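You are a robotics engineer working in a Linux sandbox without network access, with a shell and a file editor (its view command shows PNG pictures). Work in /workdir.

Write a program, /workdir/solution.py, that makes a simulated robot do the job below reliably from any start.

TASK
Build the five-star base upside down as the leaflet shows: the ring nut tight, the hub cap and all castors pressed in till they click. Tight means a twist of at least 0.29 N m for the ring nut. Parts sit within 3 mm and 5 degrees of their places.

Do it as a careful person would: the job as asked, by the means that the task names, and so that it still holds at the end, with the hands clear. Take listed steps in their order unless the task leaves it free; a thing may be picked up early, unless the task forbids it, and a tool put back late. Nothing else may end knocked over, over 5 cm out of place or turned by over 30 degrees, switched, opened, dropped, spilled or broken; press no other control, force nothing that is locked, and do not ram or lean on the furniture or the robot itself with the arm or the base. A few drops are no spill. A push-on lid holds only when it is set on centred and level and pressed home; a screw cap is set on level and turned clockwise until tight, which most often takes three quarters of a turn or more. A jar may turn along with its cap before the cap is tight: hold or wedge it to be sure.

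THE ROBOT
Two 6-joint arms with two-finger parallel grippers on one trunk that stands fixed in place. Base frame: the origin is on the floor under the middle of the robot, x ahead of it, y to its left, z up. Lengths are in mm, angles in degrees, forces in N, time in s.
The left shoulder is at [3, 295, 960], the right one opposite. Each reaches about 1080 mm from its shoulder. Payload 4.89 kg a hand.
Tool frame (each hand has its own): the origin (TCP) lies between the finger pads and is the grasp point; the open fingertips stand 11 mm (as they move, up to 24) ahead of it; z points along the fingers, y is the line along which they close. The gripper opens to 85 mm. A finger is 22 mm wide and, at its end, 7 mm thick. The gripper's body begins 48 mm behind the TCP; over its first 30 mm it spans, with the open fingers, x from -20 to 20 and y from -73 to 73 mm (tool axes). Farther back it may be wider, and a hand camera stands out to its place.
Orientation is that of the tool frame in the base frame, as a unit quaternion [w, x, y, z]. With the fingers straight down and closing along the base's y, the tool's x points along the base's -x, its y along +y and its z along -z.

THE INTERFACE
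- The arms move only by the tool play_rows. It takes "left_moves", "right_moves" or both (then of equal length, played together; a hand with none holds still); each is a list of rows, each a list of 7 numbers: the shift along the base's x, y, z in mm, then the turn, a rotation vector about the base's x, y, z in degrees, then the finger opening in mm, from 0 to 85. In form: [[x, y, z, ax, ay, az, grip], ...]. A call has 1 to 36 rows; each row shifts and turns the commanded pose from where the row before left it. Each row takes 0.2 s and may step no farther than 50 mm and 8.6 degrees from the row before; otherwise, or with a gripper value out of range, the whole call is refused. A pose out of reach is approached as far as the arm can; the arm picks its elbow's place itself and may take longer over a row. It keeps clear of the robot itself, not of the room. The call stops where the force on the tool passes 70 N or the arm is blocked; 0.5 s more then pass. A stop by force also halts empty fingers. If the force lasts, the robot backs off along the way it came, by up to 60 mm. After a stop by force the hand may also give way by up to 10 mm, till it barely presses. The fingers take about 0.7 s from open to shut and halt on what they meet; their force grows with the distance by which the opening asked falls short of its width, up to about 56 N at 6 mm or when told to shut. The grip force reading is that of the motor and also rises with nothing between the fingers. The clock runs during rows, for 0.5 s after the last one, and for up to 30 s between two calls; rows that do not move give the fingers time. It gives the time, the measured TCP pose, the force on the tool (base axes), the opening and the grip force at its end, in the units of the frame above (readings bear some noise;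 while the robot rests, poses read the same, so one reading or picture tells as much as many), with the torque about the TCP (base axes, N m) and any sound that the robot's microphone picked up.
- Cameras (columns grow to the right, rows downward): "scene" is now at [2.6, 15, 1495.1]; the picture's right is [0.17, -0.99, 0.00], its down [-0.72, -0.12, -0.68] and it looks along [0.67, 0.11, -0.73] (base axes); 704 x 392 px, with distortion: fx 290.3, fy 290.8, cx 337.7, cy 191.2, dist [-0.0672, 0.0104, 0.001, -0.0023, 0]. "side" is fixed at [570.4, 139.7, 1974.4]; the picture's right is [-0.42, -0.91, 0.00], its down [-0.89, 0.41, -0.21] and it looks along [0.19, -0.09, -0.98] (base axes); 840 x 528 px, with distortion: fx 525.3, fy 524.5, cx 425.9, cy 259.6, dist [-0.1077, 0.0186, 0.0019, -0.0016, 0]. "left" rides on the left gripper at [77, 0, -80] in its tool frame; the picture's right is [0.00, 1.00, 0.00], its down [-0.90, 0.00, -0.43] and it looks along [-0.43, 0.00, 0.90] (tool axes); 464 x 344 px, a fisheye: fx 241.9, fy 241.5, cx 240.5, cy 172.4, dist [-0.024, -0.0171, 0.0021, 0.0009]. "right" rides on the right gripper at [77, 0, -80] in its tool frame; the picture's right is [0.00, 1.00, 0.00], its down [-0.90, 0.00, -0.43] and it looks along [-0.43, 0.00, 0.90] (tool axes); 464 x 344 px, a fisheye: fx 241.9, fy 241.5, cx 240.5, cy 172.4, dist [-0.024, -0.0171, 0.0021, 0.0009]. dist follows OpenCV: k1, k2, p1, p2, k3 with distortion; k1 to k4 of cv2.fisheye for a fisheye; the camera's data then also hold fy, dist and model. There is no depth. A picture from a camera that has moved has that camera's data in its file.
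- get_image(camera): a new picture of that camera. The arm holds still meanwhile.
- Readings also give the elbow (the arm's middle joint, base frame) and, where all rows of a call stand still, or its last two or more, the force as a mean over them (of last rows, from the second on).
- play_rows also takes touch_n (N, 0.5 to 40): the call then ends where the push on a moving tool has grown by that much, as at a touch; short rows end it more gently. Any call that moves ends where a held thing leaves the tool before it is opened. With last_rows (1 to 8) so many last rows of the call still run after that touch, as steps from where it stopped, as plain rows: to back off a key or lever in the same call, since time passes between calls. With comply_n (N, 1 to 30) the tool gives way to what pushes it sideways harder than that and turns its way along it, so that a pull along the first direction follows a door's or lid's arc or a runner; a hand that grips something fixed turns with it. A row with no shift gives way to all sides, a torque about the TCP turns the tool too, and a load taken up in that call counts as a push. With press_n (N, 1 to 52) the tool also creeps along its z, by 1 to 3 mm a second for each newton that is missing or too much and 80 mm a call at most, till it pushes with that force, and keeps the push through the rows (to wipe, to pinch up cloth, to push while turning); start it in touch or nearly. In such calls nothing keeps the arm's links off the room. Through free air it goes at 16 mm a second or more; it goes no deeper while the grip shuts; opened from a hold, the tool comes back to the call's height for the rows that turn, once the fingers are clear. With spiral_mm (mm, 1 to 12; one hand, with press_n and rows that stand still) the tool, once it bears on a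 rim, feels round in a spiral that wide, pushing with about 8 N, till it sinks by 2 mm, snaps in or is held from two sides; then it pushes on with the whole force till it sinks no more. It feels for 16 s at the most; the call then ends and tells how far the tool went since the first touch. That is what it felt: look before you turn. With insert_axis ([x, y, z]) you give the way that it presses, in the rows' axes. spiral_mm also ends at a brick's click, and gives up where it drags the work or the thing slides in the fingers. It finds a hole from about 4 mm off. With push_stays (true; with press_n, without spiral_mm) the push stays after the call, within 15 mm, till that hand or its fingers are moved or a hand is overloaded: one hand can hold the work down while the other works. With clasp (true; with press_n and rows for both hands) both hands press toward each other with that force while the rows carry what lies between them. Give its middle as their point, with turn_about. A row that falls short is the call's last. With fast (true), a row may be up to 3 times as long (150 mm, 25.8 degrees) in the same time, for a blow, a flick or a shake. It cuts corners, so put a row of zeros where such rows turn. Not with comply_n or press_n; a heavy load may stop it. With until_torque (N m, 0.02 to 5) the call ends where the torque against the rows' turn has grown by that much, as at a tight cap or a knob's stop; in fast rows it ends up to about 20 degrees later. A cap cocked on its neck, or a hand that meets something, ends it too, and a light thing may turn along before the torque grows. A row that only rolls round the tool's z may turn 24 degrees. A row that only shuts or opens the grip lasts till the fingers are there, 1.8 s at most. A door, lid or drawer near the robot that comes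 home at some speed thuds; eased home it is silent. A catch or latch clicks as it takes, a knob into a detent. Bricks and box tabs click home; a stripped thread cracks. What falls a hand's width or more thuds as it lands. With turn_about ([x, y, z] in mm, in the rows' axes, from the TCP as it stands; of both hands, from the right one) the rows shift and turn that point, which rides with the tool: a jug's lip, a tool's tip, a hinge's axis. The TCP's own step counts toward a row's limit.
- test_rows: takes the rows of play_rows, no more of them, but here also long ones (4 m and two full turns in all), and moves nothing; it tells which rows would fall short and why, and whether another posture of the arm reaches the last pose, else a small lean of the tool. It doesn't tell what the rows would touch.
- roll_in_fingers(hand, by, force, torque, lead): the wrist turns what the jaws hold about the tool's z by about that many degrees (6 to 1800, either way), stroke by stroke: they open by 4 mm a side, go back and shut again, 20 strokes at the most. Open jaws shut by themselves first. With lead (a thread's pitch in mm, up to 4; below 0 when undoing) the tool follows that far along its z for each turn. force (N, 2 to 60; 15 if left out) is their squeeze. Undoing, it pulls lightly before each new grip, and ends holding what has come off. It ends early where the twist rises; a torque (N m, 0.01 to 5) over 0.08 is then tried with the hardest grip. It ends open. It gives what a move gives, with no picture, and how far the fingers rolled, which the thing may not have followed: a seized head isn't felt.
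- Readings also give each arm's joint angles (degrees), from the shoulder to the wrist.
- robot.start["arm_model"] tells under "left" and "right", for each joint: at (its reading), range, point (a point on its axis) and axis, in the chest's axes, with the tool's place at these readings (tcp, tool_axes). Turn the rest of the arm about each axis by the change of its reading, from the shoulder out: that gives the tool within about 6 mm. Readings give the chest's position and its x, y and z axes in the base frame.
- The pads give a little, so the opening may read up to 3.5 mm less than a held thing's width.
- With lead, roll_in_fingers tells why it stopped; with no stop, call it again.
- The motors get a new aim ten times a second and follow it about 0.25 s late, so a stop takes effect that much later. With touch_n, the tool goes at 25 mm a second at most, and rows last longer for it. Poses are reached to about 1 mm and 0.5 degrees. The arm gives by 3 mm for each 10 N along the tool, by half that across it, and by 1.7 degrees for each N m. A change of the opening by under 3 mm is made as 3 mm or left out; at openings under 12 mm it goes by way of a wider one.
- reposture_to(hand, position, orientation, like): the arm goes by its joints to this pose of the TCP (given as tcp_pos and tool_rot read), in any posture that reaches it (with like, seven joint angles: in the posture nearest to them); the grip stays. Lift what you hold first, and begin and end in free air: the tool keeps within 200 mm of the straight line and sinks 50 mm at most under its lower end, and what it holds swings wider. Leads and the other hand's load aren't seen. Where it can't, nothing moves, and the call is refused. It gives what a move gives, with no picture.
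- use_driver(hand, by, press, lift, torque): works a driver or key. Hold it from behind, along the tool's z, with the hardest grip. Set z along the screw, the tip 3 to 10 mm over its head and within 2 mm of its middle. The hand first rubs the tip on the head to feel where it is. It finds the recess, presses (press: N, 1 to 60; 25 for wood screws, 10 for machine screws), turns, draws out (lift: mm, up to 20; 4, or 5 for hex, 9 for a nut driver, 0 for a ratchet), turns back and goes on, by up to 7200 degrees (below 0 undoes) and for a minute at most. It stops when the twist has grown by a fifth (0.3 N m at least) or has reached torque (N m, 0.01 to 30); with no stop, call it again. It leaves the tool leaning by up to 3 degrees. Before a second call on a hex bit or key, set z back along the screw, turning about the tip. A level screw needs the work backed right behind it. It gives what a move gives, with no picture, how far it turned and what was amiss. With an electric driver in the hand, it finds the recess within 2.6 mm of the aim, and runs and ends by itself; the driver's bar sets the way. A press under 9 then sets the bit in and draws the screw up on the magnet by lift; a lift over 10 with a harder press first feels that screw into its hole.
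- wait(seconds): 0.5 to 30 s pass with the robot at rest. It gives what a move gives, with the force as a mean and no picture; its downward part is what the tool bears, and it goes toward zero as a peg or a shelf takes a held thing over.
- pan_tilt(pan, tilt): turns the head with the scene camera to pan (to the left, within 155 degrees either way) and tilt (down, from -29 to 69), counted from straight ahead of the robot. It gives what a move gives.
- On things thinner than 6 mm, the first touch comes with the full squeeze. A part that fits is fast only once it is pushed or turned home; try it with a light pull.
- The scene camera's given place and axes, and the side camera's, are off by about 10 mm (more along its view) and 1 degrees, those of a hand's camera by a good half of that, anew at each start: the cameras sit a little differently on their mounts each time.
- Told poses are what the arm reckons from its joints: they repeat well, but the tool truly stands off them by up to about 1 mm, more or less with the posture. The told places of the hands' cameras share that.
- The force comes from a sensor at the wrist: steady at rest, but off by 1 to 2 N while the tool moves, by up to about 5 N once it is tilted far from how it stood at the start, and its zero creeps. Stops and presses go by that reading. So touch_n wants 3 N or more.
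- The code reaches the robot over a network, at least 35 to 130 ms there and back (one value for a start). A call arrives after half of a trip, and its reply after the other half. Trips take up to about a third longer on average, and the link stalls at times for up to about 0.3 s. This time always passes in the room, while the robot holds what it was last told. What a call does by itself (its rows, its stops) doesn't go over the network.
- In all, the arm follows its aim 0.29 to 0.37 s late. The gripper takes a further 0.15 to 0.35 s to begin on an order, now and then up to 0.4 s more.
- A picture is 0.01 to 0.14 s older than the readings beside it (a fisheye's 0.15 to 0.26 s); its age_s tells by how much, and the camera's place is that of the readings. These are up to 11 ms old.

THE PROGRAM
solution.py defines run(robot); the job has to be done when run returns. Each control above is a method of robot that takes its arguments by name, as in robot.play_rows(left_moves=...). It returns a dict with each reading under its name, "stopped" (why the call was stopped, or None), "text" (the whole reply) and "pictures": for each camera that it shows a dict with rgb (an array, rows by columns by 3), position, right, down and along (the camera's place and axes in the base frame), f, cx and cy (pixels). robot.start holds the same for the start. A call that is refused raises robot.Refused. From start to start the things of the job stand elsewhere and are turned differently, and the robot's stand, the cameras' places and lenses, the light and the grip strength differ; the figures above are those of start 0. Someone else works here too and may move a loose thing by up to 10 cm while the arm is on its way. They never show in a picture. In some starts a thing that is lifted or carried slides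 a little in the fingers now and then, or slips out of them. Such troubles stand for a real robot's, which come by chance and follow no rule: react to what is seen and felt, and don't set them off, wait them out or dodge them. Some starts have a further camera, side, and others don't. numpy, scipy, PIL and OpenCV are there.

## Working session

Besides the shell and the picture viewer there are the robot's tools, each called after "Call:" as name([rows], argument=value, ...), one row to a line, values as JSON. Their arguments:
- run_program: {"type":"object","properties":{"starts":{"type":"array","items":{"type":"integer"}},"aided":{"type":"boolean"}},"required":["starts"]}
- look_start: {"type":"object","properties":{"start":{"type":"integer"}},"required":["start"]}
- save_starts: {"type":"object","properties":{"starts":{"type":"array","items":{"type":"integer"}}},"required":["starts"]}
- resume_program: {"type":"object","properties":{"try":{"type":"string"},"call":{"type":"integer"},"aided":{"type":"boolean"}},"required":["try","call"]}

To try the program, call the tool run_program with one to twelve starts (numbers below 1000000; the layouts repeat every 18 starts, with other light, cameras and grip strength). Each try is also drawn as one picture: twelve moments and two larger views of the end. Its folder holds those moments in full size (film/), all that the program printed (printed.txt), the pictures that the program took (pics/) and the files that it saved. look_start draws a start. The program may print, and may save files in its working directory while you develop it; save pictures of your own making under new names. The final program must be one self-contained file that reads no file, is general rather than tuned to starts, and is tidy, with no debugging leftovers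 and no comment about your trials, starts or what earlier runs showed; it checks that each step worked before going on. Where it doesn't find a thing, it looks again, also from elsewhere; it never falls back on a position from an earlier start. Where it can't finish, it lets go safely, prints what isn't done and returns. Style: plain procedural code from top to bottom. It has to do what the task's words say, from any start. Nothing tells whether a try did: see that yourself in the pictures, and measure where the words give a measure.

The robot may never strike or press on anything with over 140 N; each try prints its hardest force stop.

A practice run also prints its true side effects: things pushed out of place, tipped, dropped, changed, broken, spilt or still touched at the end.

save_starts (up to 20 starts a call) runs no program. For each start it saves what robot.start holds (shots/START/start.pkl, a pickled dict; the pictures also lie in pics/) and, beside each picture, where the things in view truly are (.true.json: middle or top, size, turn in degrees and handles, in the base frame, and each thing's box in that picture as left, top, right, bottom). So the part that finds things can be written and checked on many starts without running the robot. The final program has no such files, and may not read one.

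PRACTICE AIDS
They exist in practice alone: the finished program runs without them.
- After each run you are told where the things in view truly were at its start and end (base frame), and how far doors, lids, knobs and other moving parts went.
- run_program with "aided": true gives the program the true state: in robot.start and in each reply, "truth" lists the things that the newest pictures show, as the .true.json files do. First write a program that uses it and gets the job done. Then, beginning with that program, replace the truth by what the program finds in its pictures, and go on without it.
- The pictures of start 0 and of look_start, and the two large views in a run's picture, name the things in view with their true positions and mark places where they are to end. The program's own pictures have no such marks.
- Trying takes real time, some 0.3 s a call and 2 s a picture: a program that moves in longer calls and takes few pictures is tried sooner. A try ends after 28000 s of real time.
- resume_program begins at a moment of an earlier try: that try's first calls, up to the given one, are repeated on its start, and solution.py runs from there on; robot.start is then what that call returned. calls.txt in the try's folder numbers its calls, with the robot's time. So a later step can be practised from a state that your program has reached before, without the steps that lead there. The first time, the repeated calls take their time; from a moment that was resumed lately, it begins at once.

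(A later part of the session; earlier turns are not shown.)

View /workdir/runs/018_start45/film.png

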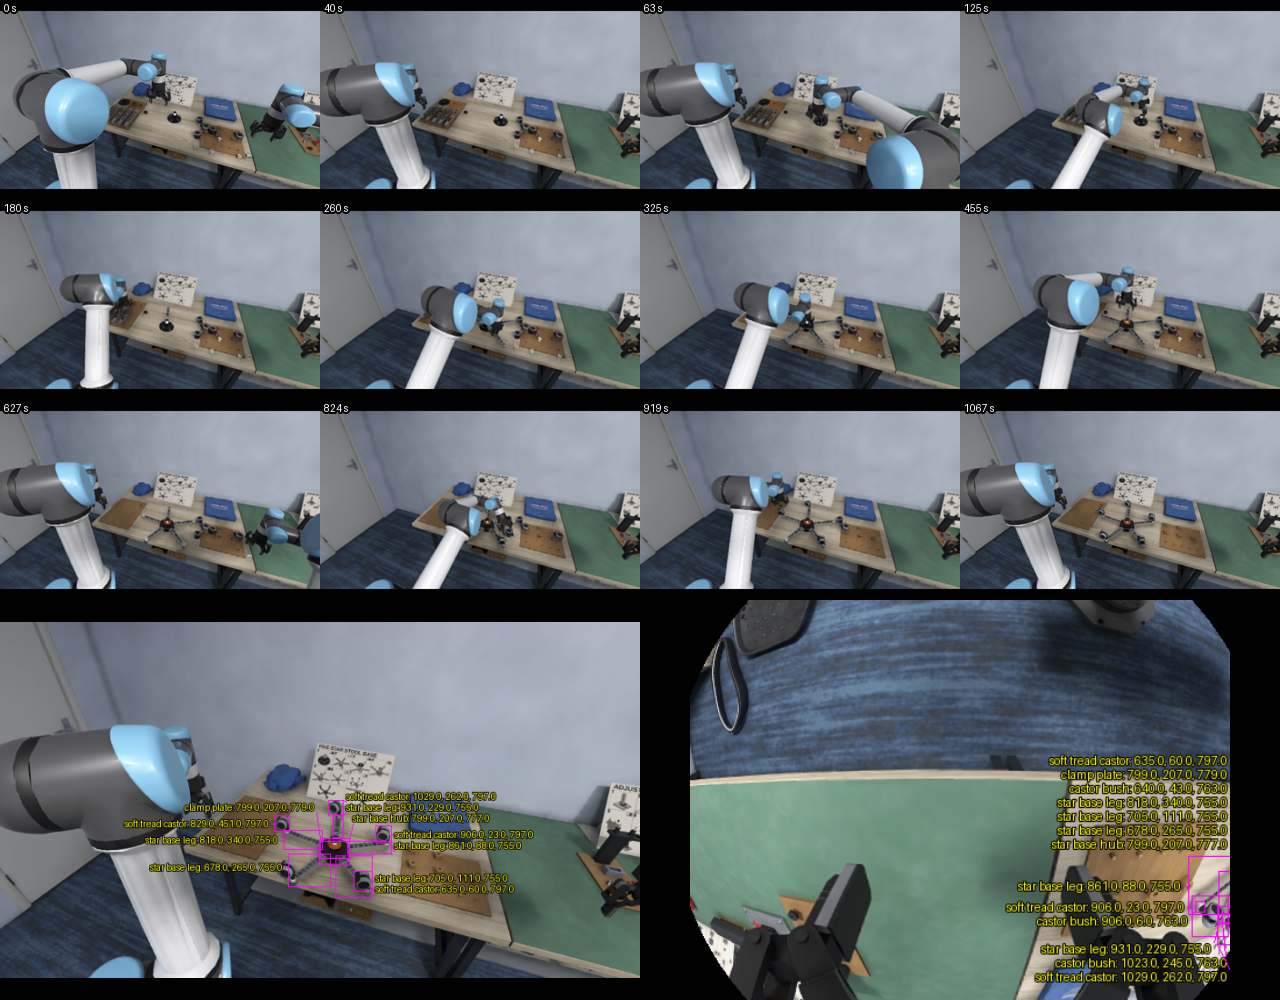

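Call:
run_program(starts=[46,47,48,49,50,51,52,53])

```text
start 46: the program ran to its end; ended at 1038 s after 492 calls; force stops 0; side effects: none; picture: runs/019_start46/film.png
truly, at the start (base frame, mm): star base hub middle [779.0, 202.0, 777.0], turned -80.0 degrees; star base leg middle [668.0, 801.0, 764.0], turned 0.0 degrees; castor bush middle [662.0, 25.0, 753.0], turned -37.0 degrees; star base leg middle [668.0, 739.0, 764.0], turned 0.0 degrees; castor bush middle [692.0, -187.0, 762.0], turned 32.0 degrees; star base leg middle [668.0, 677.0, 764.0], turned 0.0 degrees; castor bush middle [550.0, -85.0, 753.0], turned -27.0 degrees; star base leg middle [668.0, 615.0, 764.0], turned 0.0 degrees; castor bush middle [832.0, -308.0, 762.0], turned 93.0 degrees; star base leg middle [668.0, 553.0, 764.0], turned 0.0 degrees; castor bush middle [737.0, -330.0, 762.0], turned 178.0 degrees; clamp plate middle [904.0, 805.0, 758.0], turned -127.0 degrees; soft tread castor middle [603.0, 5.0, 763.0], turned -29.0 degrees; soft tread castor middle [746.0, -49.0, 771.0], turned 158.0 degrees; soft tread castor middle [581.0, -357.0, 766.0], turned -96.0 degrees; soft tread castor middle [824.0, 9.0, 762.0], turned -132.0 degrees
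truly, at the end (base frame, mm): star base hub middle [714.0, 268.0, 777.0], turned -70.0 degrees; star base leg middle [585.0, 305.0, 755.0], turned 165.0 degrees; castor bush middle [929.0, 347.0, 763.0], turned -18.0 degrees; star base leg middle [639.0, 157.0, 755.0], turned -124.0 degrees; castor bush middle [855.0, 89.0, 763.0], turned -25.0 degrees; star base leg middle [709.0, 403.0, 755.0], turned 93.0 degrees; castor bush middle [704.0, 496.0, 763.0], turned 22.0 degrees; star base leg middle [797.0, 163.0, 755.0], turned -52.0 degrees; castor bush middle [495.0, 330.0, 763.0], turned 138.0 degrees; star base leg middle [840.0, 315.0, 755.0], turned 20.0 degrees; castor bush middle [586.0, 80.0, 763.0], turned -169.0 degrees; clamp plate middle [715.0, 268.0, 779.0], turned -151.0 degrees; soft tread castor middle [931.0, 365.0, 797.0], turned 81.0 degrees; soft tread castor middle [699.0, 513.0, 797.0], turned 108.0 degrees; soft tread castor middle [578.0, 96.0, 797.0], turned 117.0 degrees; soft tread castor middle [862.0, 105.0, 797.0], turned 68.0 degrees
Mishap: the left hand was held up on its way.
Mishap: the castor slipped out of the fingers.
The base is built.
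t 1037.5

start 47: the program ran to its end; ended at 976 s after 433 calls; force stops 0; side effects: none; picture: runs/019_start47/film.png
truly, at the start (base frame, mm): star base hub middle [918.0, 152.0, 777.0], turned -75.0 degrees; star base leg middle [809.0, 730.0, 764.0], turned 0.0 degrees; castor bush middle [730.0, -139.0, 762.0], turned 65.0 degrees; star base leg middle [809.0, 668.0, 764.0], turned 0.0 degrees; castor bush middle [898.0, -91.0, 753.0], turned -105.0 degrees; star base leg middle [809.0, 606.0, 764.0], turned 0.0 degrees; castor bush middle [707.0, -197.0, 753.0], turned 67.0 degrees; star base leg middle [809.0, 544.0, 764.0], turned 0.0 degrees; castor bush middle [808.0, -317.0, 762.0], turned -104.0 degrees; star base leg middle [809.0, 482.0, 764.0], turned 0.0 degrees; castor bush middle [735.0, -432.0, 750.0], turned -165.0 degrees; clamp plate middle [1020.0, 688.0, 758.0], turned -90.0 degrees; soft tread castor middle [800.0, -49.0, 762.0], turned 22.0 degrees; soft tread castor middle [831.0, -121.0, 771.0], turned -117.0 degrees; soft tread castor middle [823.0, -418.0, 768.0], turned 57.0 degrees; soft tread castor middle [971.0, -73.0, 762.0], turned 125.0 degrees
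truly, at the end (base frame, mm): star base hub middle [821.0, 185.0, 777.0], turned -85.0 degrees; star base leg middle [705.0, 253.0, 755.0], turned 150.0 degrees; castor bush middle [624.0, 301.0, 763.0], turned 97.0 degrees; star base leg middle [954.0, 198.0, 755.0], turned 6.0 degrees; castor bush middle [910.0, -24.0, 763.0], turned -105.0 degrees; star base leg middle [720.0, 97.0, 755.0], turned -138.0 degrees; castor bush middle [870.0, 408.0, 763.0], turned 103.0 degrees; star base leg middle [850.0, 316.0, 755.0], turned 77.0 degrees; castor bush middle [650.0, 34.0, 763.0], turned -85.0 degrees; star base leg middle [873.0, 62.0, 755.0], turned -67.0 degrees; castor bush middle [1048.0, 207.0, 763.0], turned -121.0 degrees; clamp plate middle [820.0, 185.0, 779.0], turned 140.0 degrees; soft tread castor middle [615.0, 316.0, 797.0], turned 121.0 degrees; soft tread castor middle [870.0, 426.0, 797.0], turned 93.0 degrees; soft tread castor middle [1051.0, 225.0, 797.0], turned 81.0 degrees; soft tread castor middle [921.0, -10.0, 797.0], turned 53.0 degrees
The base is built.
t 976.3

start 48: the program ran to its end; ended at 982 s after 461 calls; force stops 0; side effects: none; picture: runs/019_start48/film.png
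truly, at the start (base frame, mm): star base hub middle [901.0, 237.0, 777.0], turned -67.0 degrees; star base leg middle [774.0, 836.0, 764.0], turned 0.0 degrees; castor bush middle [676.0, 62.0, 753.0], turned -50.0 degrees; star base leg middle [774.0, 774.0, 764.0], turned 0.0 degrees; castor bush middle [741.0, -26.0, 762.0], turned -69.0 degrees; star base leg middle [774.0, 712.0, 764.0], turned 0.0 degrees; castor bush middle [694.0, -73.0, 762.0], turned 25.0 degrees; star base leg middle [774.0, 650.0, 764.0], turned 0.0 degrees; castor bush middle [645.0, -298.0, 750.0], turned -64.0 degrees; star base leg middle [774.0, 588.0, 764.0], turned 0.0 degrees; castor bush middle [827.0, -264.0, 762.0], turned -115.0 degrees; clamp plate middle [985.0, 794.0, 758.0], turned -90.0 degrees; soft tread castor middle [790.0, 16.0, 768.0], turned 103.0 degrees; soft tread castor middle [755.0, -107.0, 771.0], turned -21.0 degrees; soft tread castor middle [881.0, -241.0, 771.0], turned 149.0 degrees; soft tread castor middle [920.0, 29.0, 764.0], turned -37.0 degrees
truly, at the end (base frame, mm): star base hub middle [801.0, 288.0, 777.0], turned -86.0 degrees; star base leg middle [685.0, 357.0, 755.0], turned 149.0 degrees; castor bush middle [1028.0, 307.0, 763.0], turned -109.0 degrees; star base leg middle [699.0, 202.0, 755.0], turned -140.0 degrees; castor bush middle [627.0, 142.0, 763.0], turned -66.0 degrees; star base leg middle [831.0, 419.0, 755.0], turned 77.0 degrees; castor bush middle [853.0, 510.0, 763.0], turned 76.0 degrees; star base leg middle [852.0, 164.0, 755.0], turned -67.0 degrees; castor bush middle [605.0, 406.0, 763.0], turned 160.0 degrees; star base leg middle [934.0, 300.0, 755.0], turned 5.0 degrees; castor bush middle [888.0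, 77.0, 763.0], turned -15.0 degrees; clamp plate middle [800.0, 289.0, 779.0], turned 110.0 degrees; soft tread castor middle [852.0, 528.0, 797.0], turned 92.0 degrees; soft tread castor middle [592.0, 418.0, 797.0], turned 134.0 degrees; soft tread castor middle [1031.0, 325.0, 797.0], turned 80.0 degrees; soft tread castor middle [619.0, 158.0, 797.0], turned 115.0 degrees
The base is built.
t 982.3

start 49: the program ran to its end; ended at 940 s after 446 calls; force stops 0; side effects: none; picture: runs/019_start49/film.png
truly, at the start (base frame, mm): star base hub middle [869.0, 142.0, 777.0], turned -92.0 degrees; star base leg middle [739.0, 730.0, 764.0], turned 0.0 degrees; castor bush middle [670.0, -151.0, 762.0], turned 55.0 degrees; star base leg middle [739.0, 668.0, 764.0], turned 0.0 degrees; castor bush middle [815.0, -112.0, 762.0], turned -83.0 degrees; star base leg middle [739.0, 606.0, 764.0], turned 0.0 degrees; castor bush middle [734.0, -109.0, 762.0], turned 66.0 degrees; star base leg middle [739.0, 544.0, 764.0], turned 0.0 degrees; castor bush middle [675.0, -310.0, 762.0], turned 85.0 degrees; star base leg middle [739.0, 482.0, 764.0], turned 0.0 degrees; castor bush middle [621.0, -345.0, 753.0], turned 57.0 degrees; clamp plate middle [950.0, 688.0, 758.0], turned -90.0 degrees; soft tread castor middle [612.0, -93.0, 762.0], turned -110.0 degrees; soft tread castor middle [724.0, -221.0, 771.0], turned -81.0 degrees; soft tread castor middle [854.0, -392.0, 771.0], turned -35.0 degrees; soft tread castor middle [946.0, -75.0, 762.0], turned 82.0 degrees
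truly, at the end (base frame, mm): star base hub middle [768.0, 161.0, 777.0], turned -80.0 degrees; star base leg middle [647.0, 219.0, 755.0], turned 154.0 degrees; castor bush middle [610.0, -4.0, 763.0], turned 71.0 degrees; star base leg middle [675.0, 64.0, 755.0], turned -134.0 degrees; castor bush middle [562.0, 260.0, 763.0], turned -71.0 degrees; star base leg middle [785.0, 295.0, 755.0], turned 83.0 degrees; castor bush middle [797.0, 388.0, 763.0], turned 109.0 degrees; star base leg middle [830.0, 43.0, 755.0], turned -62.0 degrees; castor bush middle [993.0, 201.0, 763.0], turned 109.0 degrees; star base leg middle [900.0, 185.0, 755.0], turned 10.0 degrees; castor bush middle [874.0, -40.0, 763.0], turned 81.0 degrees; clamp plate middle [768.0, 161.0, 779.0], turned -128.0 degrees; soft tread castor middle [998.0, 218.0, 797.0], turned 71.0 degrees; soft tread castor middle [786.0, 374.0, 797.0], turned -129.0 degrees; soft tread castor middle [605.0, 13.0, 797.0], turned 107.0 degrees; soft tread castor middle [883.0, -25.0, 797.0], turned 58.0 degrees
Mishap: the castor has turned in the fingers.
The base is built.
t 939.7

start 50: the program ran to its end; ended at 968 s after 430 calls; force stops 0; side effects: none; picture: runs/019_start50/film.png
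truly, at the start (base frame, mm): star base hub middle [920.0, 256.0, 777.0], turned -56.0 degrees; star base leg middle [774.0, 836.0, 764.0], turned 0.0 degrees; castor bush middle [651.0, 10.0, 753.0], turned 140.0 degrees; star base leg middle [774.0, 774.0, 764.0], turned 0.0 degrees; castor bush middle [678.0, 65.0, 753.0], turned -56.0 degrees; star base leg middle [774.0, 712.0, 764.0], turned 0.0 degrees; castor bush middle [657.0, -120.0, 753.0], turned -64.0 degrees; star base leg middle [774.0, 650.0, 764.0], turned 0.0 degrees; castor bush middle [752.0, -298.0, 762.0], turned -32.0 degrees; star base leg middle [774.0, 588.0, 764.0], turned 0.0 degrees; castor bush middle [905.0, -277.0, 762.0], turned 157.0 degrees; clamp plate middle [985.0, 794.0, 758.0], turned -90.0 degrees; soft tread castor middle [779.0, -70.0, 771.0], turned -177.0 degrees; soft tread castor middle [745.0, -133.0, 771.0], turned 152.0 degrees; soft tread castor middle [834.0, -301.0, 771.0], turned -23.0 degrees; soft tread castor middle [961.0, -8.0, 767.0], turned 3.0 degrees
truly, at the end (base frame, mm): star base hub middle [803.0, 295.0, 777.0], turned -86.0 degrees; star base leg middle [688.0, 364.0, 755.0], turned 149.0 degrees; castor bush middle [608.0, 412.0, 763.0], turned -179.0 degrees; star base leg middle [701.0, 207.0, 755.0], turned -139.0 degrees; castor bush middle [630.0, 145.0, 763.0], turned -58.0 degrees; star base leg middle [834.0, 425.0, 755.0], turned 77.0 degrees; castor bush middle [855.0, 517.0, 763.0], turned -14.0 degrees; star base leg middle [854.0, 171.0, 755.0], turned -67.0 degrees; castor bush middle [1030.0, 314.0, 763.0], turned 24.0 degrees; star base leg middle [936.0, 306.0, 755.0], turned 5.0 degrees; castor bush middle [890.0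, 83.0, 763.0], turned 180.0 degrees; clamp plate middle [803.0, 294.0, 779.0], turned -115.0 degrees; soft tread castor middle [603.0, 429.0, 797.0], turned 105.0 degrees; soft tread castor middle [1033.0, 332.0, 797.0], turned 81.0 degrees; soft tread castor middle [622.0, 161.0, 797.0], turned 116.0 degrees; soft tread castor middle [872.0, 522.0, 797.0], turned 17.0 degrees
The base is built.
t 968.2

start 51: the program ran to its end; ended at 912 s after 394 calls; force stops 0; side effects: none; picture: runs/019_start51/film.png
truly, at the start (base frame, mm): star base hub middle [812.0, 127.0, 777.0], turned -94.0 degrees; star base leg middle [703.0, 695.0, 764.0], turned 0.0 degrees; castor bush middle [788.0, -151.0, 762.0], turned 51.0 degrees; star base leg middle [703.0, 633.0, 764.0], turned 0.0 degrees; castor bush middle [698.0, -243.0, 762.0], turned 115.0 degrees; star base leg middle [703.0, 571.0, 764.0], turned 0.0 degrees; castor bush middle [752.0, -82.0, 753.0], turned -16.0 degrees; star base leg middle [703.0, 509.0, 764.0], turned 0.0 degrees; castor bush middle [626.0, -430.0, 762.0], turned 141.0 degrees; star base leg middle [703.0, 447.0, 764.0], turned 0.0 degrees; castor bush middle [689.0, -421.0, 762.0], turned -28.0 degrees; clamp plate middle [914.0, 653.0, 758.0], turned -90.0 degrees; soft tread castor middle [713.0, -127.0, 769.0], turned 127.0 degrees; soft tread castor middle [592.0, -123.0, 767.0], turned 125.0 degrees; soft tread castor middle [746.0, -383.0, 789.0], turned 43.0 degrees; soft tread castor middle [853.0, -126.0, 769.0], turned -151.0 degrees
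truly, at the end (base frame, mm): star base hub middle [739.0, 146.0, 777.0], turned -71.0 degrees; star base leg middle [611.0, 185.0, 755.0], turned 163.0 degrees; castor bush middle [953.0, 225.0, 763.0], turned 57.0 degrees; star base leg middle [662.0, 36.0, 755.0], turned -125.0 degrees; castor bush middle [608.0, -41.0, 763.0], turned 139.0 degrees; star base leg middle [734.0, 280.0, 755.0], turned 92.0 degrees; castor bush middle [730.0, 375.0, 763.0], turned -67.0 degrees; star base leg middle [821.0, 41.0, 755.0], turned -52.0 degrees; castor bush middle [521.0, 213.0, 763.0], turned -159.0 degrees; star base leg middle [865.0, 192.0, 755.0], turned 20.0 degrees; castor bush middle [879.0, -33.0, 763.0], turned -2.0 degrees; clamp plate middle [739.0, 147.0, 779.0], turned -135.0 degrees; soft tread castor middle [956.0, 242.0, 797.0], turned 81.0 degrees; soft tread castor middle [605.0, -24.0, 797.0], turned 101.0 degrees; soft tread castor middle [534.0, 225.0, 797.0], turned 43.0 degrees; soft tread castor middle [890.0, -18.0, 797.0], turned 54.0 degrees
The base is built.
t 911.9

start 52: the program ran to its end; ended at 929 s after 430 calls; force stops 0; side effects: none; picture: runs/019_start52/film.png
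truly, at the start (base frame, mm): star base hub middle [873.0, 182.0, 777.0], turned -60.0 degrees; star base leg middle [739.0, 730.0, 764.0], turned 0.0 degrees; castor bush middle [663.0, -71.0, 753.0], turned 53.0 degrees; star base leg middle [739.0, 668.0, 764.0], turned 0.0 degrees; castor bush middle [653.0, -247.0, 762.0], turned -160.0 degrees; star base leg middle [739.0, 606.0, 764.0], turned 0.0 degrees; castor bush middle [742.0, -81.0, 753.0], turned -89.0 degrees; star base leg middle [739.0, 544.0, 764.0], turned 0.0 degrees; castor bush middle [827.0, -313.0, 762.0], turned 7.0 degrees; star base leg middle [739.0, 482.0, 764.0], turned 0.0 degrees; castor bush middle [636.0, -301.0, 753.0], turned 101.0 degrees; clamp plate middle [950.0, 688.0, 758.0], turned -90.0 degrees; soft tread castor middle [788.0, -196.0, 771.0], turned 88.0 degrees; soft tread castor middle [678.0, -187.0, 771.0], turned 157.0 degrees; soft tread castor middle [649.0, -419.0, 762.0], turned -18.0 degrees; soft tread castor middle [923.0, -87.0, 762.0], turned 80.0 degrees
truly, at the end (base frame, mm): star base hub middle [785.0, 186.0, 777.0], turned -64.0 degrees; star base leg middle [653.0, 210.0, 755.0], turned 170.0 degrees; castor bush middle [754.0, 412.0, 763.0], turned 89.0 degrees; star base leg middle [879.0, 90.0, 755.0], turned -46.0 degrees; castor bush middle [990.0, 285.0, 763.0], turned -174.0 degrees; star base leg middle [722.0, 68.0, 755.0], turned -118.0 degrees; castor bush middle [677.0, -15.0, 763.0], turned -94.0 degrees; star base leg middle [766.0, 319.0, 755.0], turned 98.0 degrees; castor bush middle [945.0, 23.0, 763.0], turned 1.0 degrees; star base leg middle [906.0, 244.0, 755.0], turned 26.0 degrees; castor bush middle [560.0, 226.0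, 763.0], turned 160.0 degrees; clamp plate middle [785.0, 186.0, 779.0], turned -124.0 degrees; soft tread castor middle [991.0, 303.0, 797.0], turned 87.0 degrees; soft tread castor middle [940.0, 40.0, 797.0], turned 105.0 degrees; soft tread castor middle [550.0, 241.0, 797.0], turned 126.0 degrees; soft tread castor middle [751.0, 429.0, 797.0], turned 98.0 degrees
Mishap: the leg slipped out of the fingers.
The base is built.
t 928.5

start 53: the program ran to its end; ended at 1027 s after 481 calls; force stops 0; side effects: none; picture: runs/019_start53/film.png
truly, at the start (base frame, mm): star base hub middle [891.0, 217.0, 777.0], turned -114.0 degrees; star base leg middle [774.0, 765.0, 764.0], turned 0.0 degrees; castor bush middle [858.0, -6.0, 753.0], turned -150.0 degrees; star base leg middle [774.0, 703.0, 764.0], turned 0.0 degrees; castor bush middle [770.0, -81.0, 762.0], turned 22.0 degrees; star base leg middle [774.0, 641.0, 764.0], turned 0.0 degrees; castor bush middle [792.0, -21.0, 753.0], turned -42.0 degrees; star base leg middle [774.0, 579.0, 764.0], turned 0.0 degrees; castor bush middle [779.0, -284.0, 762.0], turned 29.0 degrees; star base leg middle [774.0, 517.0, 764.0], turned 0.0 degrees; castor bush middle [727.0, -252.0, 762.0], turned -93.0 degrees; clamp plate middle [985.0, 723.0, 758.0], turned -90.0 degrees; soft tread castor middle [822.0, -169.0, 771.0], turned -149.0 degrees; soft tread castor middle [675.0, -17.0, 762.0], turned -42.0 degrees; soft tread castor middle [851.0, -366.0, 771.0], turned -96.0 degrees; soft tread castor middle [929.0, -66.0, 771.0], turned -142.0 degrees
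truly, at the end (base frame, mm): star base hub middle [798.0, 210.0, 777.0], turned -82.0 degrees; star base leg middle [678.0, 270.0, 755.0], turned 154.0 degrees; castor bush middle [899.0, 7.0, 763.0], turned 168.0 degrees; star base leg middle [702.0, 115.0, 755.0], turned -135.0 degrees; castor bush middle [594.0, 312.0, 763.0], turned 58.0 degrees; star base leg middle [818.0, 342.0, 755.0], turned 81.0 degrees; castor bush middle [833.0, 435.0, 763.0], turned -15.0 degrees; star base leg middle [930.0, 231.0, 755.0], turned 9.0 degrees; castor bush middle [636.0, 48.0, 763.0], turned 50.0 degrees; star base leg middle [857.0, 90.0, 755.0], turned -63.0 degrees; castor bush middle [1023.0, 246.0, 763.0], turned -95.0 degrees; clamp plate middle [798.0, 210.0, 779.0], turned -114.0 degrees; soft tread castor middle [1029.0, 263.0, 797.0], turned 70.0 degrees; soft tread castor middle [645.0, 64.0, 797.0], turned 61.0 degrees; soft tread castor middle [584.0, 327.0, 797.0], turned 124.0 degrees; soft tread castor middle [830.0, 452.0, 797.0], turned 97.0 degrees
Mishap: the leg slipped out of the fingers.
Mishap: the castor slipped out of the fingers.
The base is built.
t 1027.2
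```

```bash
cd /workdir; for s in 46 49 52 53; do echo == $s; grep -n -B9 -A7 "MISHAP" runs/019_start$s/log.txt | cut -c1-230; done
```

```text
== 46
571- 805.1    . l 11 [582.5 222.9 808.7] lean 45 roll 37 F [1.5 0.4 0.2] Mz -0.09 w 65.1  
572- 807.8    . l 10 touch_=5 [584.1 223.2 766.1] lean 45 roll 36 F [ 1.7  0.8 -0.6] Mz -0.1 w 65.1  
573- 809.9    . l 1 [584.  223.3 766. ] lean 45 roll 36 F [1.3 0.9 0.4] Mz -0.07 w 50.8  
574- 815.0    . l 22 [511.7 360.4 862.1] lean 49 roll -9 F [ 0.2 -1.1 -1. ] Mz 0.13 w 50.8  
575- 815.0    view 97 left
576- 815.0 hold 0.55 moved [-0.2 -0.7 -1.1] [-0.4  0.4  0. ]
577- 815.0 base 0.76 11 moved [ 0.6  0.  -0. ] [-0.   0.   0.1]
578- 815.0 carrier 0.9 moved [ 0.   0.2 -0. ] [0. 0. 0.]
579- 818.8    . l 5 [496.8 355.3 860.4] lean 49 roll -9 F [ 0.1 -1.  -0.7] Mz 0.11 w 50.8  left hand out of reach, approached as far as the arm can: row 2 (row 2: the arm would meet the robot's body; short by 7.0 mm and 0.0 degree
580: 818.8 MISHAP the left hand was held up on its way | fitting 2 castor(s)
581- 819.6    . l 5 [496.9 355.3 863.5] lean 49 roll -9 F [ 0.1 -1.2 -2.2] Mz 0.15 w 50.8  left hand out of reach, approached as far as the arm can: row 1 (row 1: the arm would meet the robot's body; short by 11.0 mm and 0.0 degre
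582- 819.6    view 98 left
583- 819.6 base 0.75 11 moved [-0.4  0.1 -0. ] [-0. -0. -0.]
584- 825.4    . l 20 [583.5 222.3 790.1] lean 45 roll 37 F [ 1.3  0.9 -1.1] Mz -0.02 w 50.8  
585- 827.8    . l 11 touch_=5 [582.7 222.6 766. ] lean 45 roll 36 F [2.  0.9 0.7] Mz -0.06 w 50.8 the force on the tool changed by as much 
586- 829.1    . l 1 [582.7 222.6 766. ] lean 45 roll 36 F [1.8 0.7 0.2] Mz -0.09 w 65.1  
587- 830.0    . l 1 [593.6 237.2 784. ] lean 45 roll 35 F [ 1.9  0.7 -0.3] Mz -0.13 w 65.1  
--
642- 911.3    view 113 right
643- 913.5    . r 7 [ 800.2 -127.2  839.2] lean 0 roll -12 F [-0.1  0.4  0.6] Mz 0.01 w 85.0  
644- 913.5    view 114 right
645- 913.5 inspect 0.64 castor [ 793.1 -127.3  769.5] z[ 0.89 -0.46 -0.01] yaw -117.5 moved [-0.4 -0.1 -1. ] [0.4 0.4 0.4]
646- 913.5 choice right 16.1 False 48 castor [ 793.1 -127.3  769.5] z[ 0.89 -0.46 -0.01] yaw -117.5
647- 918.0    . r 5 [ 792.6 -127.6  813.5] lean 0 roll -17 F [ 0.2  0.4 -0.1] Mz 0.0 w 65.1  
648- 919.7    . r 5 touch_=5 [ 793.7 -127.   795. ] lean 1 roll -16 F [0.2 0.8 0. ] Mz 0.02 w 65.1  
649- 921.8    . r 1 [ 793.8 -127.   796.7] lean 1 roll -16 F [-0.3  1.1  3. ] Mz -0.01 w 49.7  
650- 924.3    . r 24 [724.  -14.8 842.7] lean 1 roll -7 F [0.4 0.7 0.2] Mz 0.0 w 0.0 the held thing left the tool; the comman 
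651: 924.3 MISHAP the castor slipped out of the fingers | fitting 1 castor(s)
652- 926.0    . r 1 [724.3 -14.7 842.9] lean 1 roll -7 F [0.1 1.  0.2] Mz -0.01 w 64.8  
653- 926.8    . r 1 [724.1 -15.2 867. ] lean 1 roll -7 F [ 0.4  1.4 -0.3] Mz -0.01 w 64.8  
654- 928.5    . r 5 [724.5 -15.2 937.6] lean 1 roll -7 F [ 0.7  1.  -0.7] Mz -0.02 w 64.8  
655- 931.9    . r 13 [ 559.8 -559.6  999.6] lean 0 roll 31 F [-0.2  0.6 -0.5] Mz -0.01 w 64.8  
656- 934.6    . l 10 [667.9 313.6 994.5] lean 0 roll -48 F [ 1.2  0.6 -0.7] Mz 0.04 w 85.0  
657- 934.6    view 115 left
658- 936.8    . l 7 [599.1 446.5 958.6] lean 0 roll -62 F [ 0.7  0.2 -0.3] Mz 0.03 w 85.0  
== 49
486- 645.8    view 84 left
487- 645.8 inspect 0.71 castor [596.7 -90.5 760.6] z[-0.94  0.35 -0.  ] yaw 69.3 moved [ 1.  -2.  -0.2] [ 0.4  0.6 -0.2]
488- 645.8 choice left 4.8 True 14 castor [596.7 -90.5 760.6] z[-0.94  0.35 -0.  ] yaw 69.3
489- 649.7    . l 9 [591.  -91.7 807.6] lean 45 roll -145 F [-0.3 -0.9 -0.6] Mz 0.12 w 65.2  
490- 652.4    . l 10 touch_=5 [590.6 -90.3 766. ] lean 45 roll -145 F [-0.2 -1.2 -0.6] Mz 0.14 w 65.2  
491- 654.2    . l 1 [590.5 -90.3 766.1] lean 45 roll -145 F [ 0.  -0.9 -0.3] Mz 0.13 w 50.8  
492- 661.1    . l 31 [1017.8  222.1  861. ] lean 49 roll -3 F [ 0.2 -0.7 -1. ] Mz 0.06 w 49.6  
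493- 661.1    view 85 left
494- 661.1 hold 0.21 moved [ 0.1  0.8 -0.1] [-0.8  0.9  0.9]
495: 661.1 MISHAP the castor has turned in the fingers | fitting 4 castor(s)
496- 663.8    . l 5 [1018.1  222.   930.5] lean 49 roll -3 F [-0.4 -0.3 -1.7] Mz 0.08 w 49.6  
497- 663.8    view 86 left
498- 663.8 base 0 11 moved [0. 0. 0.] [0. 0. 0.]
499- 663.8    search 0 0.04 leg [1069.1  370.1  754.3] z[ 0. -0.  1.] yaw 179.3
500- 663.8    search 0 0.06 leg [1071.2  385.5  755.1] z[-0.  0.  1.] yaw -27.9
501- 663.8    search 0 0.1 leg [1071.1  353.   755.3] z[-0.  0.  1.] yaw 152.2
502- 663.8    search 0 0.05 leg [1071.6  400.6  755.5] z[-0.  0.  1.] yaw -48.3
== 52
108- 140.9    view 24 left
109- 143.4    . l 8 [742.7 543.8 832.4] lean 0 roll -21 F [-0.3  0.9  0.2] Mz 0.02 w 85.3  
110- 143.4    view 25 left
111- 143.4 inspect 0.87 leg [737.8 543.4 763.9] z[0. 0. 1.] yaw 0.0 moved [ 0.7  0.1 -0. ] [ 0.   0.  -0.1]
112- 143.4 choice left 0.1 True 0 leg [737.8 543.4 763.9] z[0. 0. 1.] yaw 0.0
113- 146.5    . l 5 [725.9 543.4 808.6] lean 0 roll -22 F [ 0.2  0.4 -0.4] Mz 0.02 w 38.9  
114- 148.6    . l 7 touch_=5 [725.3 543.4 782. ] lean 0 roll -22 F [0.1 0.  0.3] Mz 0.01 w 38.9  
115- 150.0    . l 1 [725.2 543.4 782.2] lean 0 roll -22 F [-0.9 -0.2  0.9] Mz 0.03 w 28.1  
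116- 152.6    . l 24 [783.9 359.7 820.6] lean 0 roll -26 F [ 0.2  1.1 -0.2] Mz 0.01 w 0.0 the held thing left the tool; the comman 
117: 152.6 MISHAP the leg slipped out of the fingers | fitting 4 leg(s)
118- 154.2    . l 1 [783.9 359.3 820.7] lean 0 roll -27 F [-0.2  0.8 -0.4] Mz 0.01 w 38.9  
119- 155.2    . l 1 [784.1 359.5 846. ] lean 0 roll -27 F [ 0.3  0.4 -0.4] Mz 0.0 w 38.9  
120- 156.9    . l 5 [783.6 359.5 915.6] lean 0 roll -27 F [ 0.4  0.1 -0.7] Mz 0.01 w 38.9  
121- 159.6    . l 9 [728.1 152.  994.6] lean 0 roll 41 F [ 0.8  0.2 -0.3] Mz 0.01 w 85.3  
122- 159.6    view 26 left
123- 161.8    . l 6 [649.5 167.5 957.8] lean 0 roll 41 F [ 0.4  0.3 -0.1] Mz 0.02 w 85.3  
124- 161.8    view 27 left
== 53
127- 167.1    view 28 left
128- 169.8    . l 9 [779.4 642.3 833.4] lean 0 roll -28 F [ 0.5  1.  -0.2] Mz -0.02 w 85.1  
129- 169.8    view 29 left
130- 169.8 inspect 0.86 leg [772.9 641.6 763.9] z[ 0. -0.  1.] yaw 0.1 moved [-0.4 -0.4 -0. ] [0. 0. 0.]
131- 169.8 choice left 0.2 True 0 leg [772.9 641.6 763.9] z[ 0. -0.  1.] yaw 0.1
132- 172.1    . l 5 [760.8 641.4 807.7] lean 0 roll -28 F [ 0.   0.1 -0.9] Mz -0.01 w 39.2  
133- 174.2    . l 7 touch_=5 [760.8 641.5 782.6] lean 0 roll -28 F [ 0.3  0.5 -0.4] Mz 0.01 w 39.2  
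134- 175.7    . l 1 [760.8 641.4 782.7] lean 0 roll -28 F [0.6 0.2 0.4] Mz 0.0 w 28.1  
135- 177.4    . l 23 [770.7 588.5 806.9] lean 0 roll -10 F [-0.1  0.3 -0.6] Mz -0.02 w 0.0 the held thing left the tool; the comman 
136: 177.4 MISHAP the leg slipped out of the fingers | fitting 3 leg(s)
137- 178.9    . l 1 [771.  588.2 806.7] lean 0 roll -10 F [0.1 0.5 0.3] Mz -0.01 w 38.9  
138- 179.8    . l 1 [771.  588.3 831.5] lean 0 roll -10 F [-0.4 -0.4 -0.7] Mz -0.02 w 38.9  
139- 181.4    . l 5 [770.7 588.3 901.9] lean 0 roll -10 F [-0.1  0.  -0.7] Mz 0.0 w 38.9  
140- 184.4    . l 11 [743.8 178.4 995.4] lean 0 roll 39 F [-0.5  0.8  0. ] Mz -0.01 w 85.1  
141- 184.4    view 30 left
142- 186.4    . l 6 [649.1 167.8 957.1] lean 0 roll 41 F [-0.2  0.1 -0.6] Mz -0.01 w 85.1  
143- 186.4    view 31 left
--
604- 835.2    view 105 left
605- 838.1    . l 10 [903.3 -46.6 834. ] lean 17 roll -9 F [-0.6  0.2 -0.7] Mz 0.01 w 85.1  
606- 838.1    view 106 left
607- 838.1 inspect 0.56 castor [917.1 -54.6 767.4] z[-0.64  0.73 -0.22] yaw 38.7 moved [ 0.1 -0.4  0.5] [-1.4 -0.2  0.9]
608- 838.1 choice left 14.1 False 54 castor [917.1 -54.6 767.4] z[-0.64  0.73 -0.22] yaw 38.7
609- 842.8    . l 7 [915.  -45.3 829.2] lean 27 roll -5 F [ 0.5  0.2 -0.3] Mz -0.06 w 65.2  
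610- 845.5    . l 10 touch_=5 [914.3 -45.1 792.6] lean 27 roll -6 F [ 0.2 -0.5  0. ] Mz 0.01 w 65.2  
611- 847.4    . l 1 [914.4 -45.  792.9] lean 27 roll -6 F [ 0.1 -0.5  0.2] Mz 0.01 w 49.7  
612- 848.6    . l 25 [914.5 -45.  852.7] lean 27 roll -6 F [-0.2 -0.2 -0.4] Mz 0.0 w 38.9 the held thing left the tool; the comman 
613: 848.6 MISHAP the castor slipped out of the fingers | fitting 2 castor(s)
614- 850.3    . l 1 [914.5 -45.  852.7] lean 27 roll -6 F [-0.1  0.  -0.6] Mz 0.0 w 65.5  
615- 851.3    . l 1 [908.3 -34.8 874.4] lean 27 roll -6 F [-0.2 -0.1 -0.3] Mz -0.01 w 65.5  
616- 854.1    . l 10 [753.6 256.9 995. ] lean 0 roll -43 F [ 0.5 -0.4 -0.7] Mz 0.0 w 85.1  
617- 854.1    view 107 left
618- 856.6    . l 8 [599.1 446.  957.8] lean 0 roll -62 F [-0.3 -0.7  0. ] Mz -0.01 w 85.1  
619- 856.6    view 108 left
620- 858.6    . l 6 [789.1 445.3 957.6] lean 0 roll -58 F [ 0.6 -0.7 -0.1] Mz 0.0 w 85.1  
```

```bash
cd /workdir; for s in 46 47 48 49 50 51 52 53; do echo == $s $(grep "stroke stopped" runs/019_start$s/log.txt | awk '{print $NF}') clicks $(grep -c -iE "snap|click" runs/019_start$s/log.txt); done; cat src/z_debug.py | head -90
```

```text
== 46 0.58 clicks 6
== 47 0.75 clicks 6
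== 48 0.41 clicks 6
== 49 0.63 clicks 6
== 50 0.55 clicks 6
== 51 0.71 clicks 6
== 52 0.66 clicks 6
== 53 0.75 clicks 6
import pickle, time, traceback
np.set_printoptions(suppress=True, precision=1, linewidth=200)
DEBUG = Record(log=None, views=[], t=0)
def trace(*words):
    if DEBUG.log is None: DEBUG.log = open("log.txt", "w")
    print("%6.1f" % DEBUG.t, *words, file=DEBUG.log, flush=True)
def say(it): return '%s %s z%s yaw %.1f' % (it.kind, middle(it).round(1), np.array2string(it.pose[:3, 2], precision=2), heading(it.pose[:3, 0]))
def change(a, b): return 'moved %s %s' % ((b - a)[:3, 3], turn_vector(b[:3, :3] @ a[:3, :3].T))
def trace_reply(hand, moves, options, reply):
    DEBUG.t = reply["t"]; arm = ARMS[hand]
    extra = [l for l in reply["text"].split("\n") if not l.startswith(("left_", "right_", "chest", "head", "t:", "stopped", "left joints", "right joints", "truth"))]
    trace("   .", hand[0], len(moves), *["%s=%s" % (k[:6], v) for k, v in options.items() if k not in ("insert_axis", "fast")], arm.pose[:3, 3], "lean %.0f roll %.0f" % (angle_between(arm.pose[:3, 2], -Z), roll_of(hand, arm.pose)),
          "F", np.array(reply[hand + "_ft_force"]), "Mz", arm.twist, "w", arm.width, (reply["stopped"] or "").split("): ")[-1][:40], " | ".join(extra)[:150])
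def trace_view(view):
    record = dict(vars(view), maps=None, rgb=cv2.imencode(".png", view.rgb)[1], gripper=(view.gripper.pose, ARMS[view.hand].width), mount=dict(MOUNT), wood=dict(WOOD),
                  parts=[(p.kind, p.pose, p.fitted, any(p is a.load for a in ARMS.values())) for p in SCENE.parts], boards=[(b.kind, b.pose) for b in SCENE.boards])
    with open("views.pkl", "ab") as f: pickle.dump(record, f)
    DEBUG.views.append(0); trace("   view", len(DEBUG.views) - 1, view.hand)
DEBUG.mishaps = Counter()
def trace_mishap(mishap, step):
    trace("MISHAP", mishap, "|", step.name); DEBUG.mishaps[step.name] += "injected" not in str(mishap)
    if DEBUG.mishaps[step.name] > 5:
        if not INJECT or step.kind not in ("bush", "castor", "cap"): raise KeyError("debug abort")
        print("GIVEN UP", step.name); trace("GIVEN UP", step.name); DEBUG.mishaps.clear()
        for kind in {step.kind, "castor"} if step.kind == "bush" else {step.kind}: COUNTS[kind] -= 1
    if DEBUG.t > 2600: raise KeyError("debug abort")
INJECT = 0
if INJECT == 3:
    GRIPS["leg"] += grips_round((100, 0, 9), 2.5, 29, (0, 25, -25), (0, 180), 9, frame((0, 0, 14.9)))
    def roll_to(item, want):
        heights = height_maps(surroundings(item)); rests = stopovers(item.kind, heights)
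        rests = rests[[want(r[0, 0]) for r in rests]]
        costs = grip_costs(item.kind, rests, heights) + grip_costs(item.kind, item.pose[None], heights)[:, None, None]
        h, r, t, s, g = np.unravel_index(np.argmin(costs), costs.shape); hand, grip = HANDS[h], GRIPS[item.kind][g]; arm = ARMS[hand]
        trace("roll", hand, costs.min(), g, say(item))
        if not np.isfinite(costs.min()): return
        grasp(hand, item.pose @ grip.pose, grip); arm.load, arm.hold = item, inverse(arm.pose) @ item.pose
        lay_down(hand, rests[r, t, s]); trace("expected", say(item))
        if not inspect(hand, item, DOWN, 0.6): inspect(hand, item, DOWN, 0.33)
    def build():
        global handiest
        try: get_bearings()
        except RuntimeError: get_bearings()
        def attempt(f):
            try: f()
            except RuntimeError as e: trace("MISHAP", e); recover("leg")
        for _ in range(3):
            if not parts("hub", True): attempt(lambda: advance("hub"))
        leg = min(parts("leg"), key=lambda p: middle(p)[1])
        attempt(lambda: inspect("left", leg, DOWN, 0.6))
        attempt(lambda: roll_to(leg, lambda p: abs(p[2, 1]) > 0.9))
        attempt(lambda: roll_to(leg, lambda p: p[2, 2] < -0.9))
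        plain = handiest
        handiest = lambda items, goals: plain([min(items, key=lambda p: middle(p)[1])], goals)
        for _ in range(5):
            if not parts("leg", True): attempt(lambda: advance("leg"))
if INJECT in (1, 2):
    plain_play, plain_grasp, plain_site = play, grasp, building_site
    DEBUG.fresh, DEBUG.drops, DEBUG.rng, DEBUG.moved = False, Counter(), np.random.default_rng(), False
    def grasp(hand, tool, grip):
        plain_grasp(hand, tool, grip); DEBUG.fresh = True
    def building_site(hub):
        site = plain_site(hub)
        if not DEBUG.moved and not hub.fitted and INJECT > 1: site = shifted(site, np.array([45, -65, 0]))
        return site
    def play(hand, moves, **options):
        arm = ARMS[hand]
        if arm.load and DEBUG.fresh and options.get("fast"):
            DEBUG.fresh, kind = False, arm.load.kind; key = (kind, len(parts(kind, True)))
            if DEBUG.rng.random() < (0 if DEBUG.drops[key] else dict(hub=0.3, leg=0.45, plate=0.9, nut=0.9, cap=0.7, bush=0.45, castor=0.45)[kind]):
                DEBUG.drops[key] += 1; k = int(DEBUG.rng.integers(2, min(len(moves) - 2, 11) + 1)); wide = min(arm.wide + 10, 85)
                lost, arm.load, arm.opening = arm.load, None, wide; forget(lost); trace("DROP", kind, k, len(moves))
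                plain_play(hand, [m if i < k else m[:6] + [float(wide)] for i, m in enumerate(moves)][:min(k + 4, len(moves) - 3)] + still(hand, 2), **options)
                raise RuntimeError(f"injected drop of the {kind}")
        return plain_play(hand, moves, **options)
    def tighten():
        align_legs(); SCENE.tight = True
plain_run = run
def run(robot):
    try: plain_run(robot)
    except Exception:
        trace(traceback.format_exc()); print(traceback.format_exc()[-600:])
    for p in SCENE.parts: trace("end", p.fitted, say(p))
    print("t", DEBUG.t)
```

```bash
cd /workdir; cat tmp/x1.py; cat tmp/x5.py; cat tmp/u1.py; grep -n "choice" runs/019_start46/log.txt | tail -18 | cut -c1-150; grep -h "would meet" runs/01*/log.txt | cut -c1-260
```

```text
exec(open('dev/off.py').read())
run=sys.argv[1]; V=views_of(run); ims=[]; labs=[]
for i in map(int,sys.argv[2:]):
    v=V[i]; restore(v)
    held=[p for p in SCENE.parts if p.held]
    eye=camera(v)
    it=held[0] if held else min([p for p in SCENE.parts if not p.fitted],key=lambda p:angle_between(unit(middle(p)-eye[:3,3]),eye[:3,2]))
    a=overlay(v,[it],SCENE.parts,zoom=4,crop=420,gam=0.55)
    im=cv2.resize((255*(v.rgb/255.)**0.55).astype(np.uint8),None,fx=4,fy=4,interpolation=cv2.INTER_CUBIC); c=project(v,middle(it))*4
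    ims+=[cv2.getRectSubPix(im,(420,420),(float(c[0]),float(c[1]))),a]; labs+=[i,i]
mont(ims,4,labels=labs)
import glob,re,sys,collections,numpy as np
tot=collections.defaultdict(lambda:[0,0,set()])
for f in sorted(glob.glob('/workdir/runs/01[2-9]_*/log.txt')+glob.glob('/workdir/runs/02[0-9]_*/log.txt')):
    run=f.split('/')[-2]; src=open(f.replace('log.txt','solution.py')).read(); ns={}
    exec(src[:src.index('# ------------------------------------------------------------------------------------ moving')],ns)
    L=open(f).read().splitlines(); cur=None; prev=None; held=None; lifts=0; slid=0
    for l in L:
        m=re.match(r'\s*([\d.]+) choice (\w+) (\S+) (\w+) (\d+) (\w+)',l)
        if m: cur=(m[6],int(m[5]),m[4]); held=None; continue
        m=re.match(r'\s*([\d.]+)    \. \w (\d+) (.*?)\[(.*?)\] lean (\S+) roll (\S+) .* w ([\d.]+)(.*)',l)
        if m:
            t,n,w=float(m[1]),int(m[2]),float(m[7])
            if cur and prev and n==1 and not m[3] and w<prev[2]-3 and w>8: held=(t,np.array(m[4].split(),float))
            elif held and n>3 and cur:
                g=ns['GRIPS'][cur[0]][cur[1]]; tag=cur[0]
                if tag=='castor':
                    P=ns['apply'](g.pose,np.array([(x,0,ns['fingertip'](g.width)) for x in (-11,11)])); s=np.sign(g.pose[1,2])
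                    tag+=' faces' if abs(g.pose[1,1])>.9 else ' treads deep' if (P[:,1]*s).max()>5 else ' treads shallow'
                lifts+=1; tot[tag][0]+=1
                if 'left the tool' in m[8] or w<8:
                    tot[tag][1]+=1; print(run,t,'lift',lifts,tag,cur[1],'after %.1f s'%(t-held[0]),'rows',n,'moved',np.array(m[4].split(),float)-held[1],m[8][-40:])
                held=None; cur=None
            prev=(t,n,w)
for k,v in tot.items(): print(k,v[:2])
exec(open('dev/off.py').read())
run=sys.argv[1]; idx=[int(a) for a in sys.argv[2:]]
V=views_of(run); ims=[]
for i in idx:
    restore(V[i]); ims.append(overlay(V[i],SCENE.parts,zoom=2))
mont(ims,2,labels=idx)
481: 644.3 choice right 5.2 True 14 castor [ 565.  -356.2  764.3] z[-0.99  0.11  0.  ] yaw 83.6
488: 656.4 choice right 5.1 True 14 castor [ 565.7 -356.1  765.8] z[-0.99  0.11  0.02] yaw 83.5
508: 691.5 choice right 10.3 False 43 castor [809.8  19.4 761.3] z[-0.75  0.66  0.02] yaw 48.9
514: 701.6 choice right 10.3 False 43 castor [810.7  19.7 760.2] z[-0.74  0.67  0.01] yaw 47.8
522: 719.7 choice left 4.2 True 14 castor [655.4  36.4 761.5] z[-0.5  -0.87  0.  ] yaw 150.0
529: 730.7 choice left 4.2 True 14 castor [655.6  36.8 761.1] z[-0.5  -0.87 -0.01] yaw 150.2
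548: 759.2 choice left 7.3 True 14 castor [749.4 -32.2 769.5] z[ 0.36  0.93 -0.05] yaw -21.4
554: 766.6 choice right 11.0 False 38 castor [749.3 -33.2 769.6] z[ 0.37  0.93 -0.01] yaw -21.5
563: 790.1 choice left 4.1 True 14 castor [580.3 218.2 761.5] z[0.87 0.5  0.  ] yaw -60.3
570: 800.7 choice left 4.1 True 14 castor [579.8 218.2 760.8] z[ 0.86  0.51 -0.01] yaw -59.7
613: 858.1 choice left 8.2 True 14 castor [577.4 217.6 761.5] z[ 0.87  0.5  -0.01] yaw -60.0
620: 874.2 choice left 8.2 True 14 castor [577.9 217.7 760.8] z[ 0.86  0.5  -0.01] yaw -59.9
639: 903.7 choice right 16.1 False 48 castor [ 793.5 -127.2  770.5] z[ 0.88 -0.47 -0.  ] yaw -117.8
646: 913.5 choice right 16.1 False 48 castor [ 793.1 -127.3  769.5] z[ 0.89 -0.46 -0.01] yaw -117.5
680: 960.7 choice right 10.2 False 23 castor [ 758.9 -158.5  771.5] z[ 0.98  0.19 -0.06] yaw 101.2
686: 972.8 choice right 10.2 False 23 castor [ 759.6 -158.1  769.4] z[ 0.99  0.15 -0.02] yaw 98.6
694: 991.7 choice left 4.2 True 15 castor [581.2 220.4 761.5] z[ 0.  1. -0.] yaw 179.9
701:1002.2 choice left 4.9 True 15 castor [580.8 221.6 761. ] z[-0.01  1.    0.  ] yaw -179.2
 223.3    . l 36 [846.1 393.5 891.3] lean 77 roll 96 F [ 0.3  0.  -1.8] Mz 0.04 w 28.4  left hand out of reach, approached as far as the arm can: row 23 (row 23: the arm would meet the robot's body; short by 3.0 mm and 3.0 degrees)
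 205.4    . l 26 [792.  354.3 860.6] lean 72 roll 68 F [-1.9  0.8 -2.8] Mz -0.26 w 27.9  left hand out of reach, approached as far as the arm can: row 15 (row 15: the arm would meet the robot's body; short by 5.0 mm and 2.0 degrees)
 221.4    . l 25 [620.8 434.9 845.3] lean 67 roll 62 F [-4.8 -4.8 -1.5] Mz -0.64 w 27.9  left hand out of reach, approached as far as the arm can: row 14 (row 14: the arm would meet the robot's body; short by 6.0 mm and 3.0 degrees)
 289.4    . l 36 [602.1 418.6 927.7] lean 108 roll -130 F [ -5.3 -10.1  -2. ] Mz -1.57 w 27.9  left hand out of reach, approached as far as the arm can: row 27 (row 27: the arm would meet the robot's body; short by 16.0 mm and 7.0 degrees)
 290.3    . l 19 [602.1 418.6 927.7] lean 108 roll -130 F [ -5.2 -10.2  -2.1] Mz -1.58 w 27.9  left hand out of reach, approached as far as the arm can: row 1 (row 1: the arm would meet the robot's body; short by 2.0 mm and 6.0 degrees)
 198.7    . l 25 [792.6 328.8 858.8] lean 74 roll 70 F [ 3.3 -0.1 -4.6] Mz 0.52 w 27.9  left hand out of reach, approached as far as the arm can: row 15 (row 15: the arm would meet the robot's body; short by 7.0 mm and 3.0 degrees)
 818.8    . l 5 [496.8 355.3 860.4] lean 49 roll -9 F [ 0.1 -1.  -0.7] Mz 0.11 w 50.8  left hand out of reach, approached as far as the arm can: row 2 (row 2: the arm would meet the robot's body; short by 7.0 mm and 0.0 degrees)
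 819.6    . l 5 [496.9 355.3 863.5] lean 49 roll -9 F [ 0.1 -1.2 -2.2] Mz 0.15 w 50.8  left hand out of reach, approached as far as the arm can: row 1 (row 1: the arm would meet the robot's body; short by 11.0 mm and 0.0 degrees)
```

```bash
cd /workdir; sed -n 1,267p src/a_geometry.py | grep -n -i -A14 "castor" | head -110
```

```text
161:STEM = np.array([20, 0, -56.4])         # the tip of a castor's stem, from between its wheels
162-STAR = [turn(Z, 72 * k) for k in range(5)]
163-FLIP = frame(rotation=turn(X, 180))
164-AXLE = frame(rotation=turn(X, -90))
165-HOOD = [(28 * np.cos(a), 28 * np.sin(a)) for a in np.radians(np.linspace(66, 207, 12))]
166-
167-# Each part has z up as it sits in the finished base, and its origin on its axis.
168-SHAPES = {
169-    "hub": solid(prism(circle(62), 0, 4, BLACK), prism(circle(17.1), 4, 49.5, BLACK),
170-                 prism(circle(17.1), 49.5, 71.3, ALLOY), mark(circle(11.6), 73.3, HOLE),
171-                 *[prism(circle(3.2, *(spoke @ X * radius)[:2]), 4, 19.6, SHINY)
172-                   for spoke in STAR for radius in (PIN, PIN + 18.1)]),
173-    "leg": solid(prism(taper(-10, 30.2, 13, 13), 5, 29.8, SHINY),
174-                 prism(taper(30, 186, rail(30), rail(186)), 6, 29.8, SHINY),
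175-                 prism(taper(30, 186, 9, 7), 0, 6, SHINY),
--
190:    "castor": solid(prism(circle(24.7), 6.7, 20.6, GREY, pose=AXLE),
191-                    prism(circle(24.7), -20.6, -6.7, GREY, pose=AXLE),
192-                    prism(circle(18.95), -21.5, 21.5, BLACK, pose=AXLE),
193-                    prism(HOOD, -20, 20, BLACK, pose=AXLE),
194-                    prism(circle(9.1, STEM[0]), -36, -5, BLACK),
195-                    prism(circle(5.1, STEM[0]), STEM[2], -36, ALLOY, PALE), middle=(0, 0, 0)),
196-    "leg board": solid(prism(box(-203, 203, -150, 150), 0, 9, BOARD),
197-                       prism(circle(16, 130, -108), 9, 22, BOARD)),
198:    "castor board": solid(prism(box(-129, 129, -151, 151), 0, 9, BOARD),
199-                          *[prism(circle(14, x, y), 9, 31, BOARD)
200-                            for x, y in ((95, 113), (95, 13), (10, 113), (10, 13), (10, -87))],
201-                          *[prism(circle(5, -80, y), 9, 27, BOARD) for y in range(-110, 120, 56)]),
202-}
203-
204-
205-def thing(kind, pose, shape=None):
206-    return Record(kind=kind, pose=pose, shape=shape or SHAPES[kind], fitted=False)
207-
208-
209-def middle(item):
210-    return apply(item.pose, item.shape.middle)
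211-
212-
```

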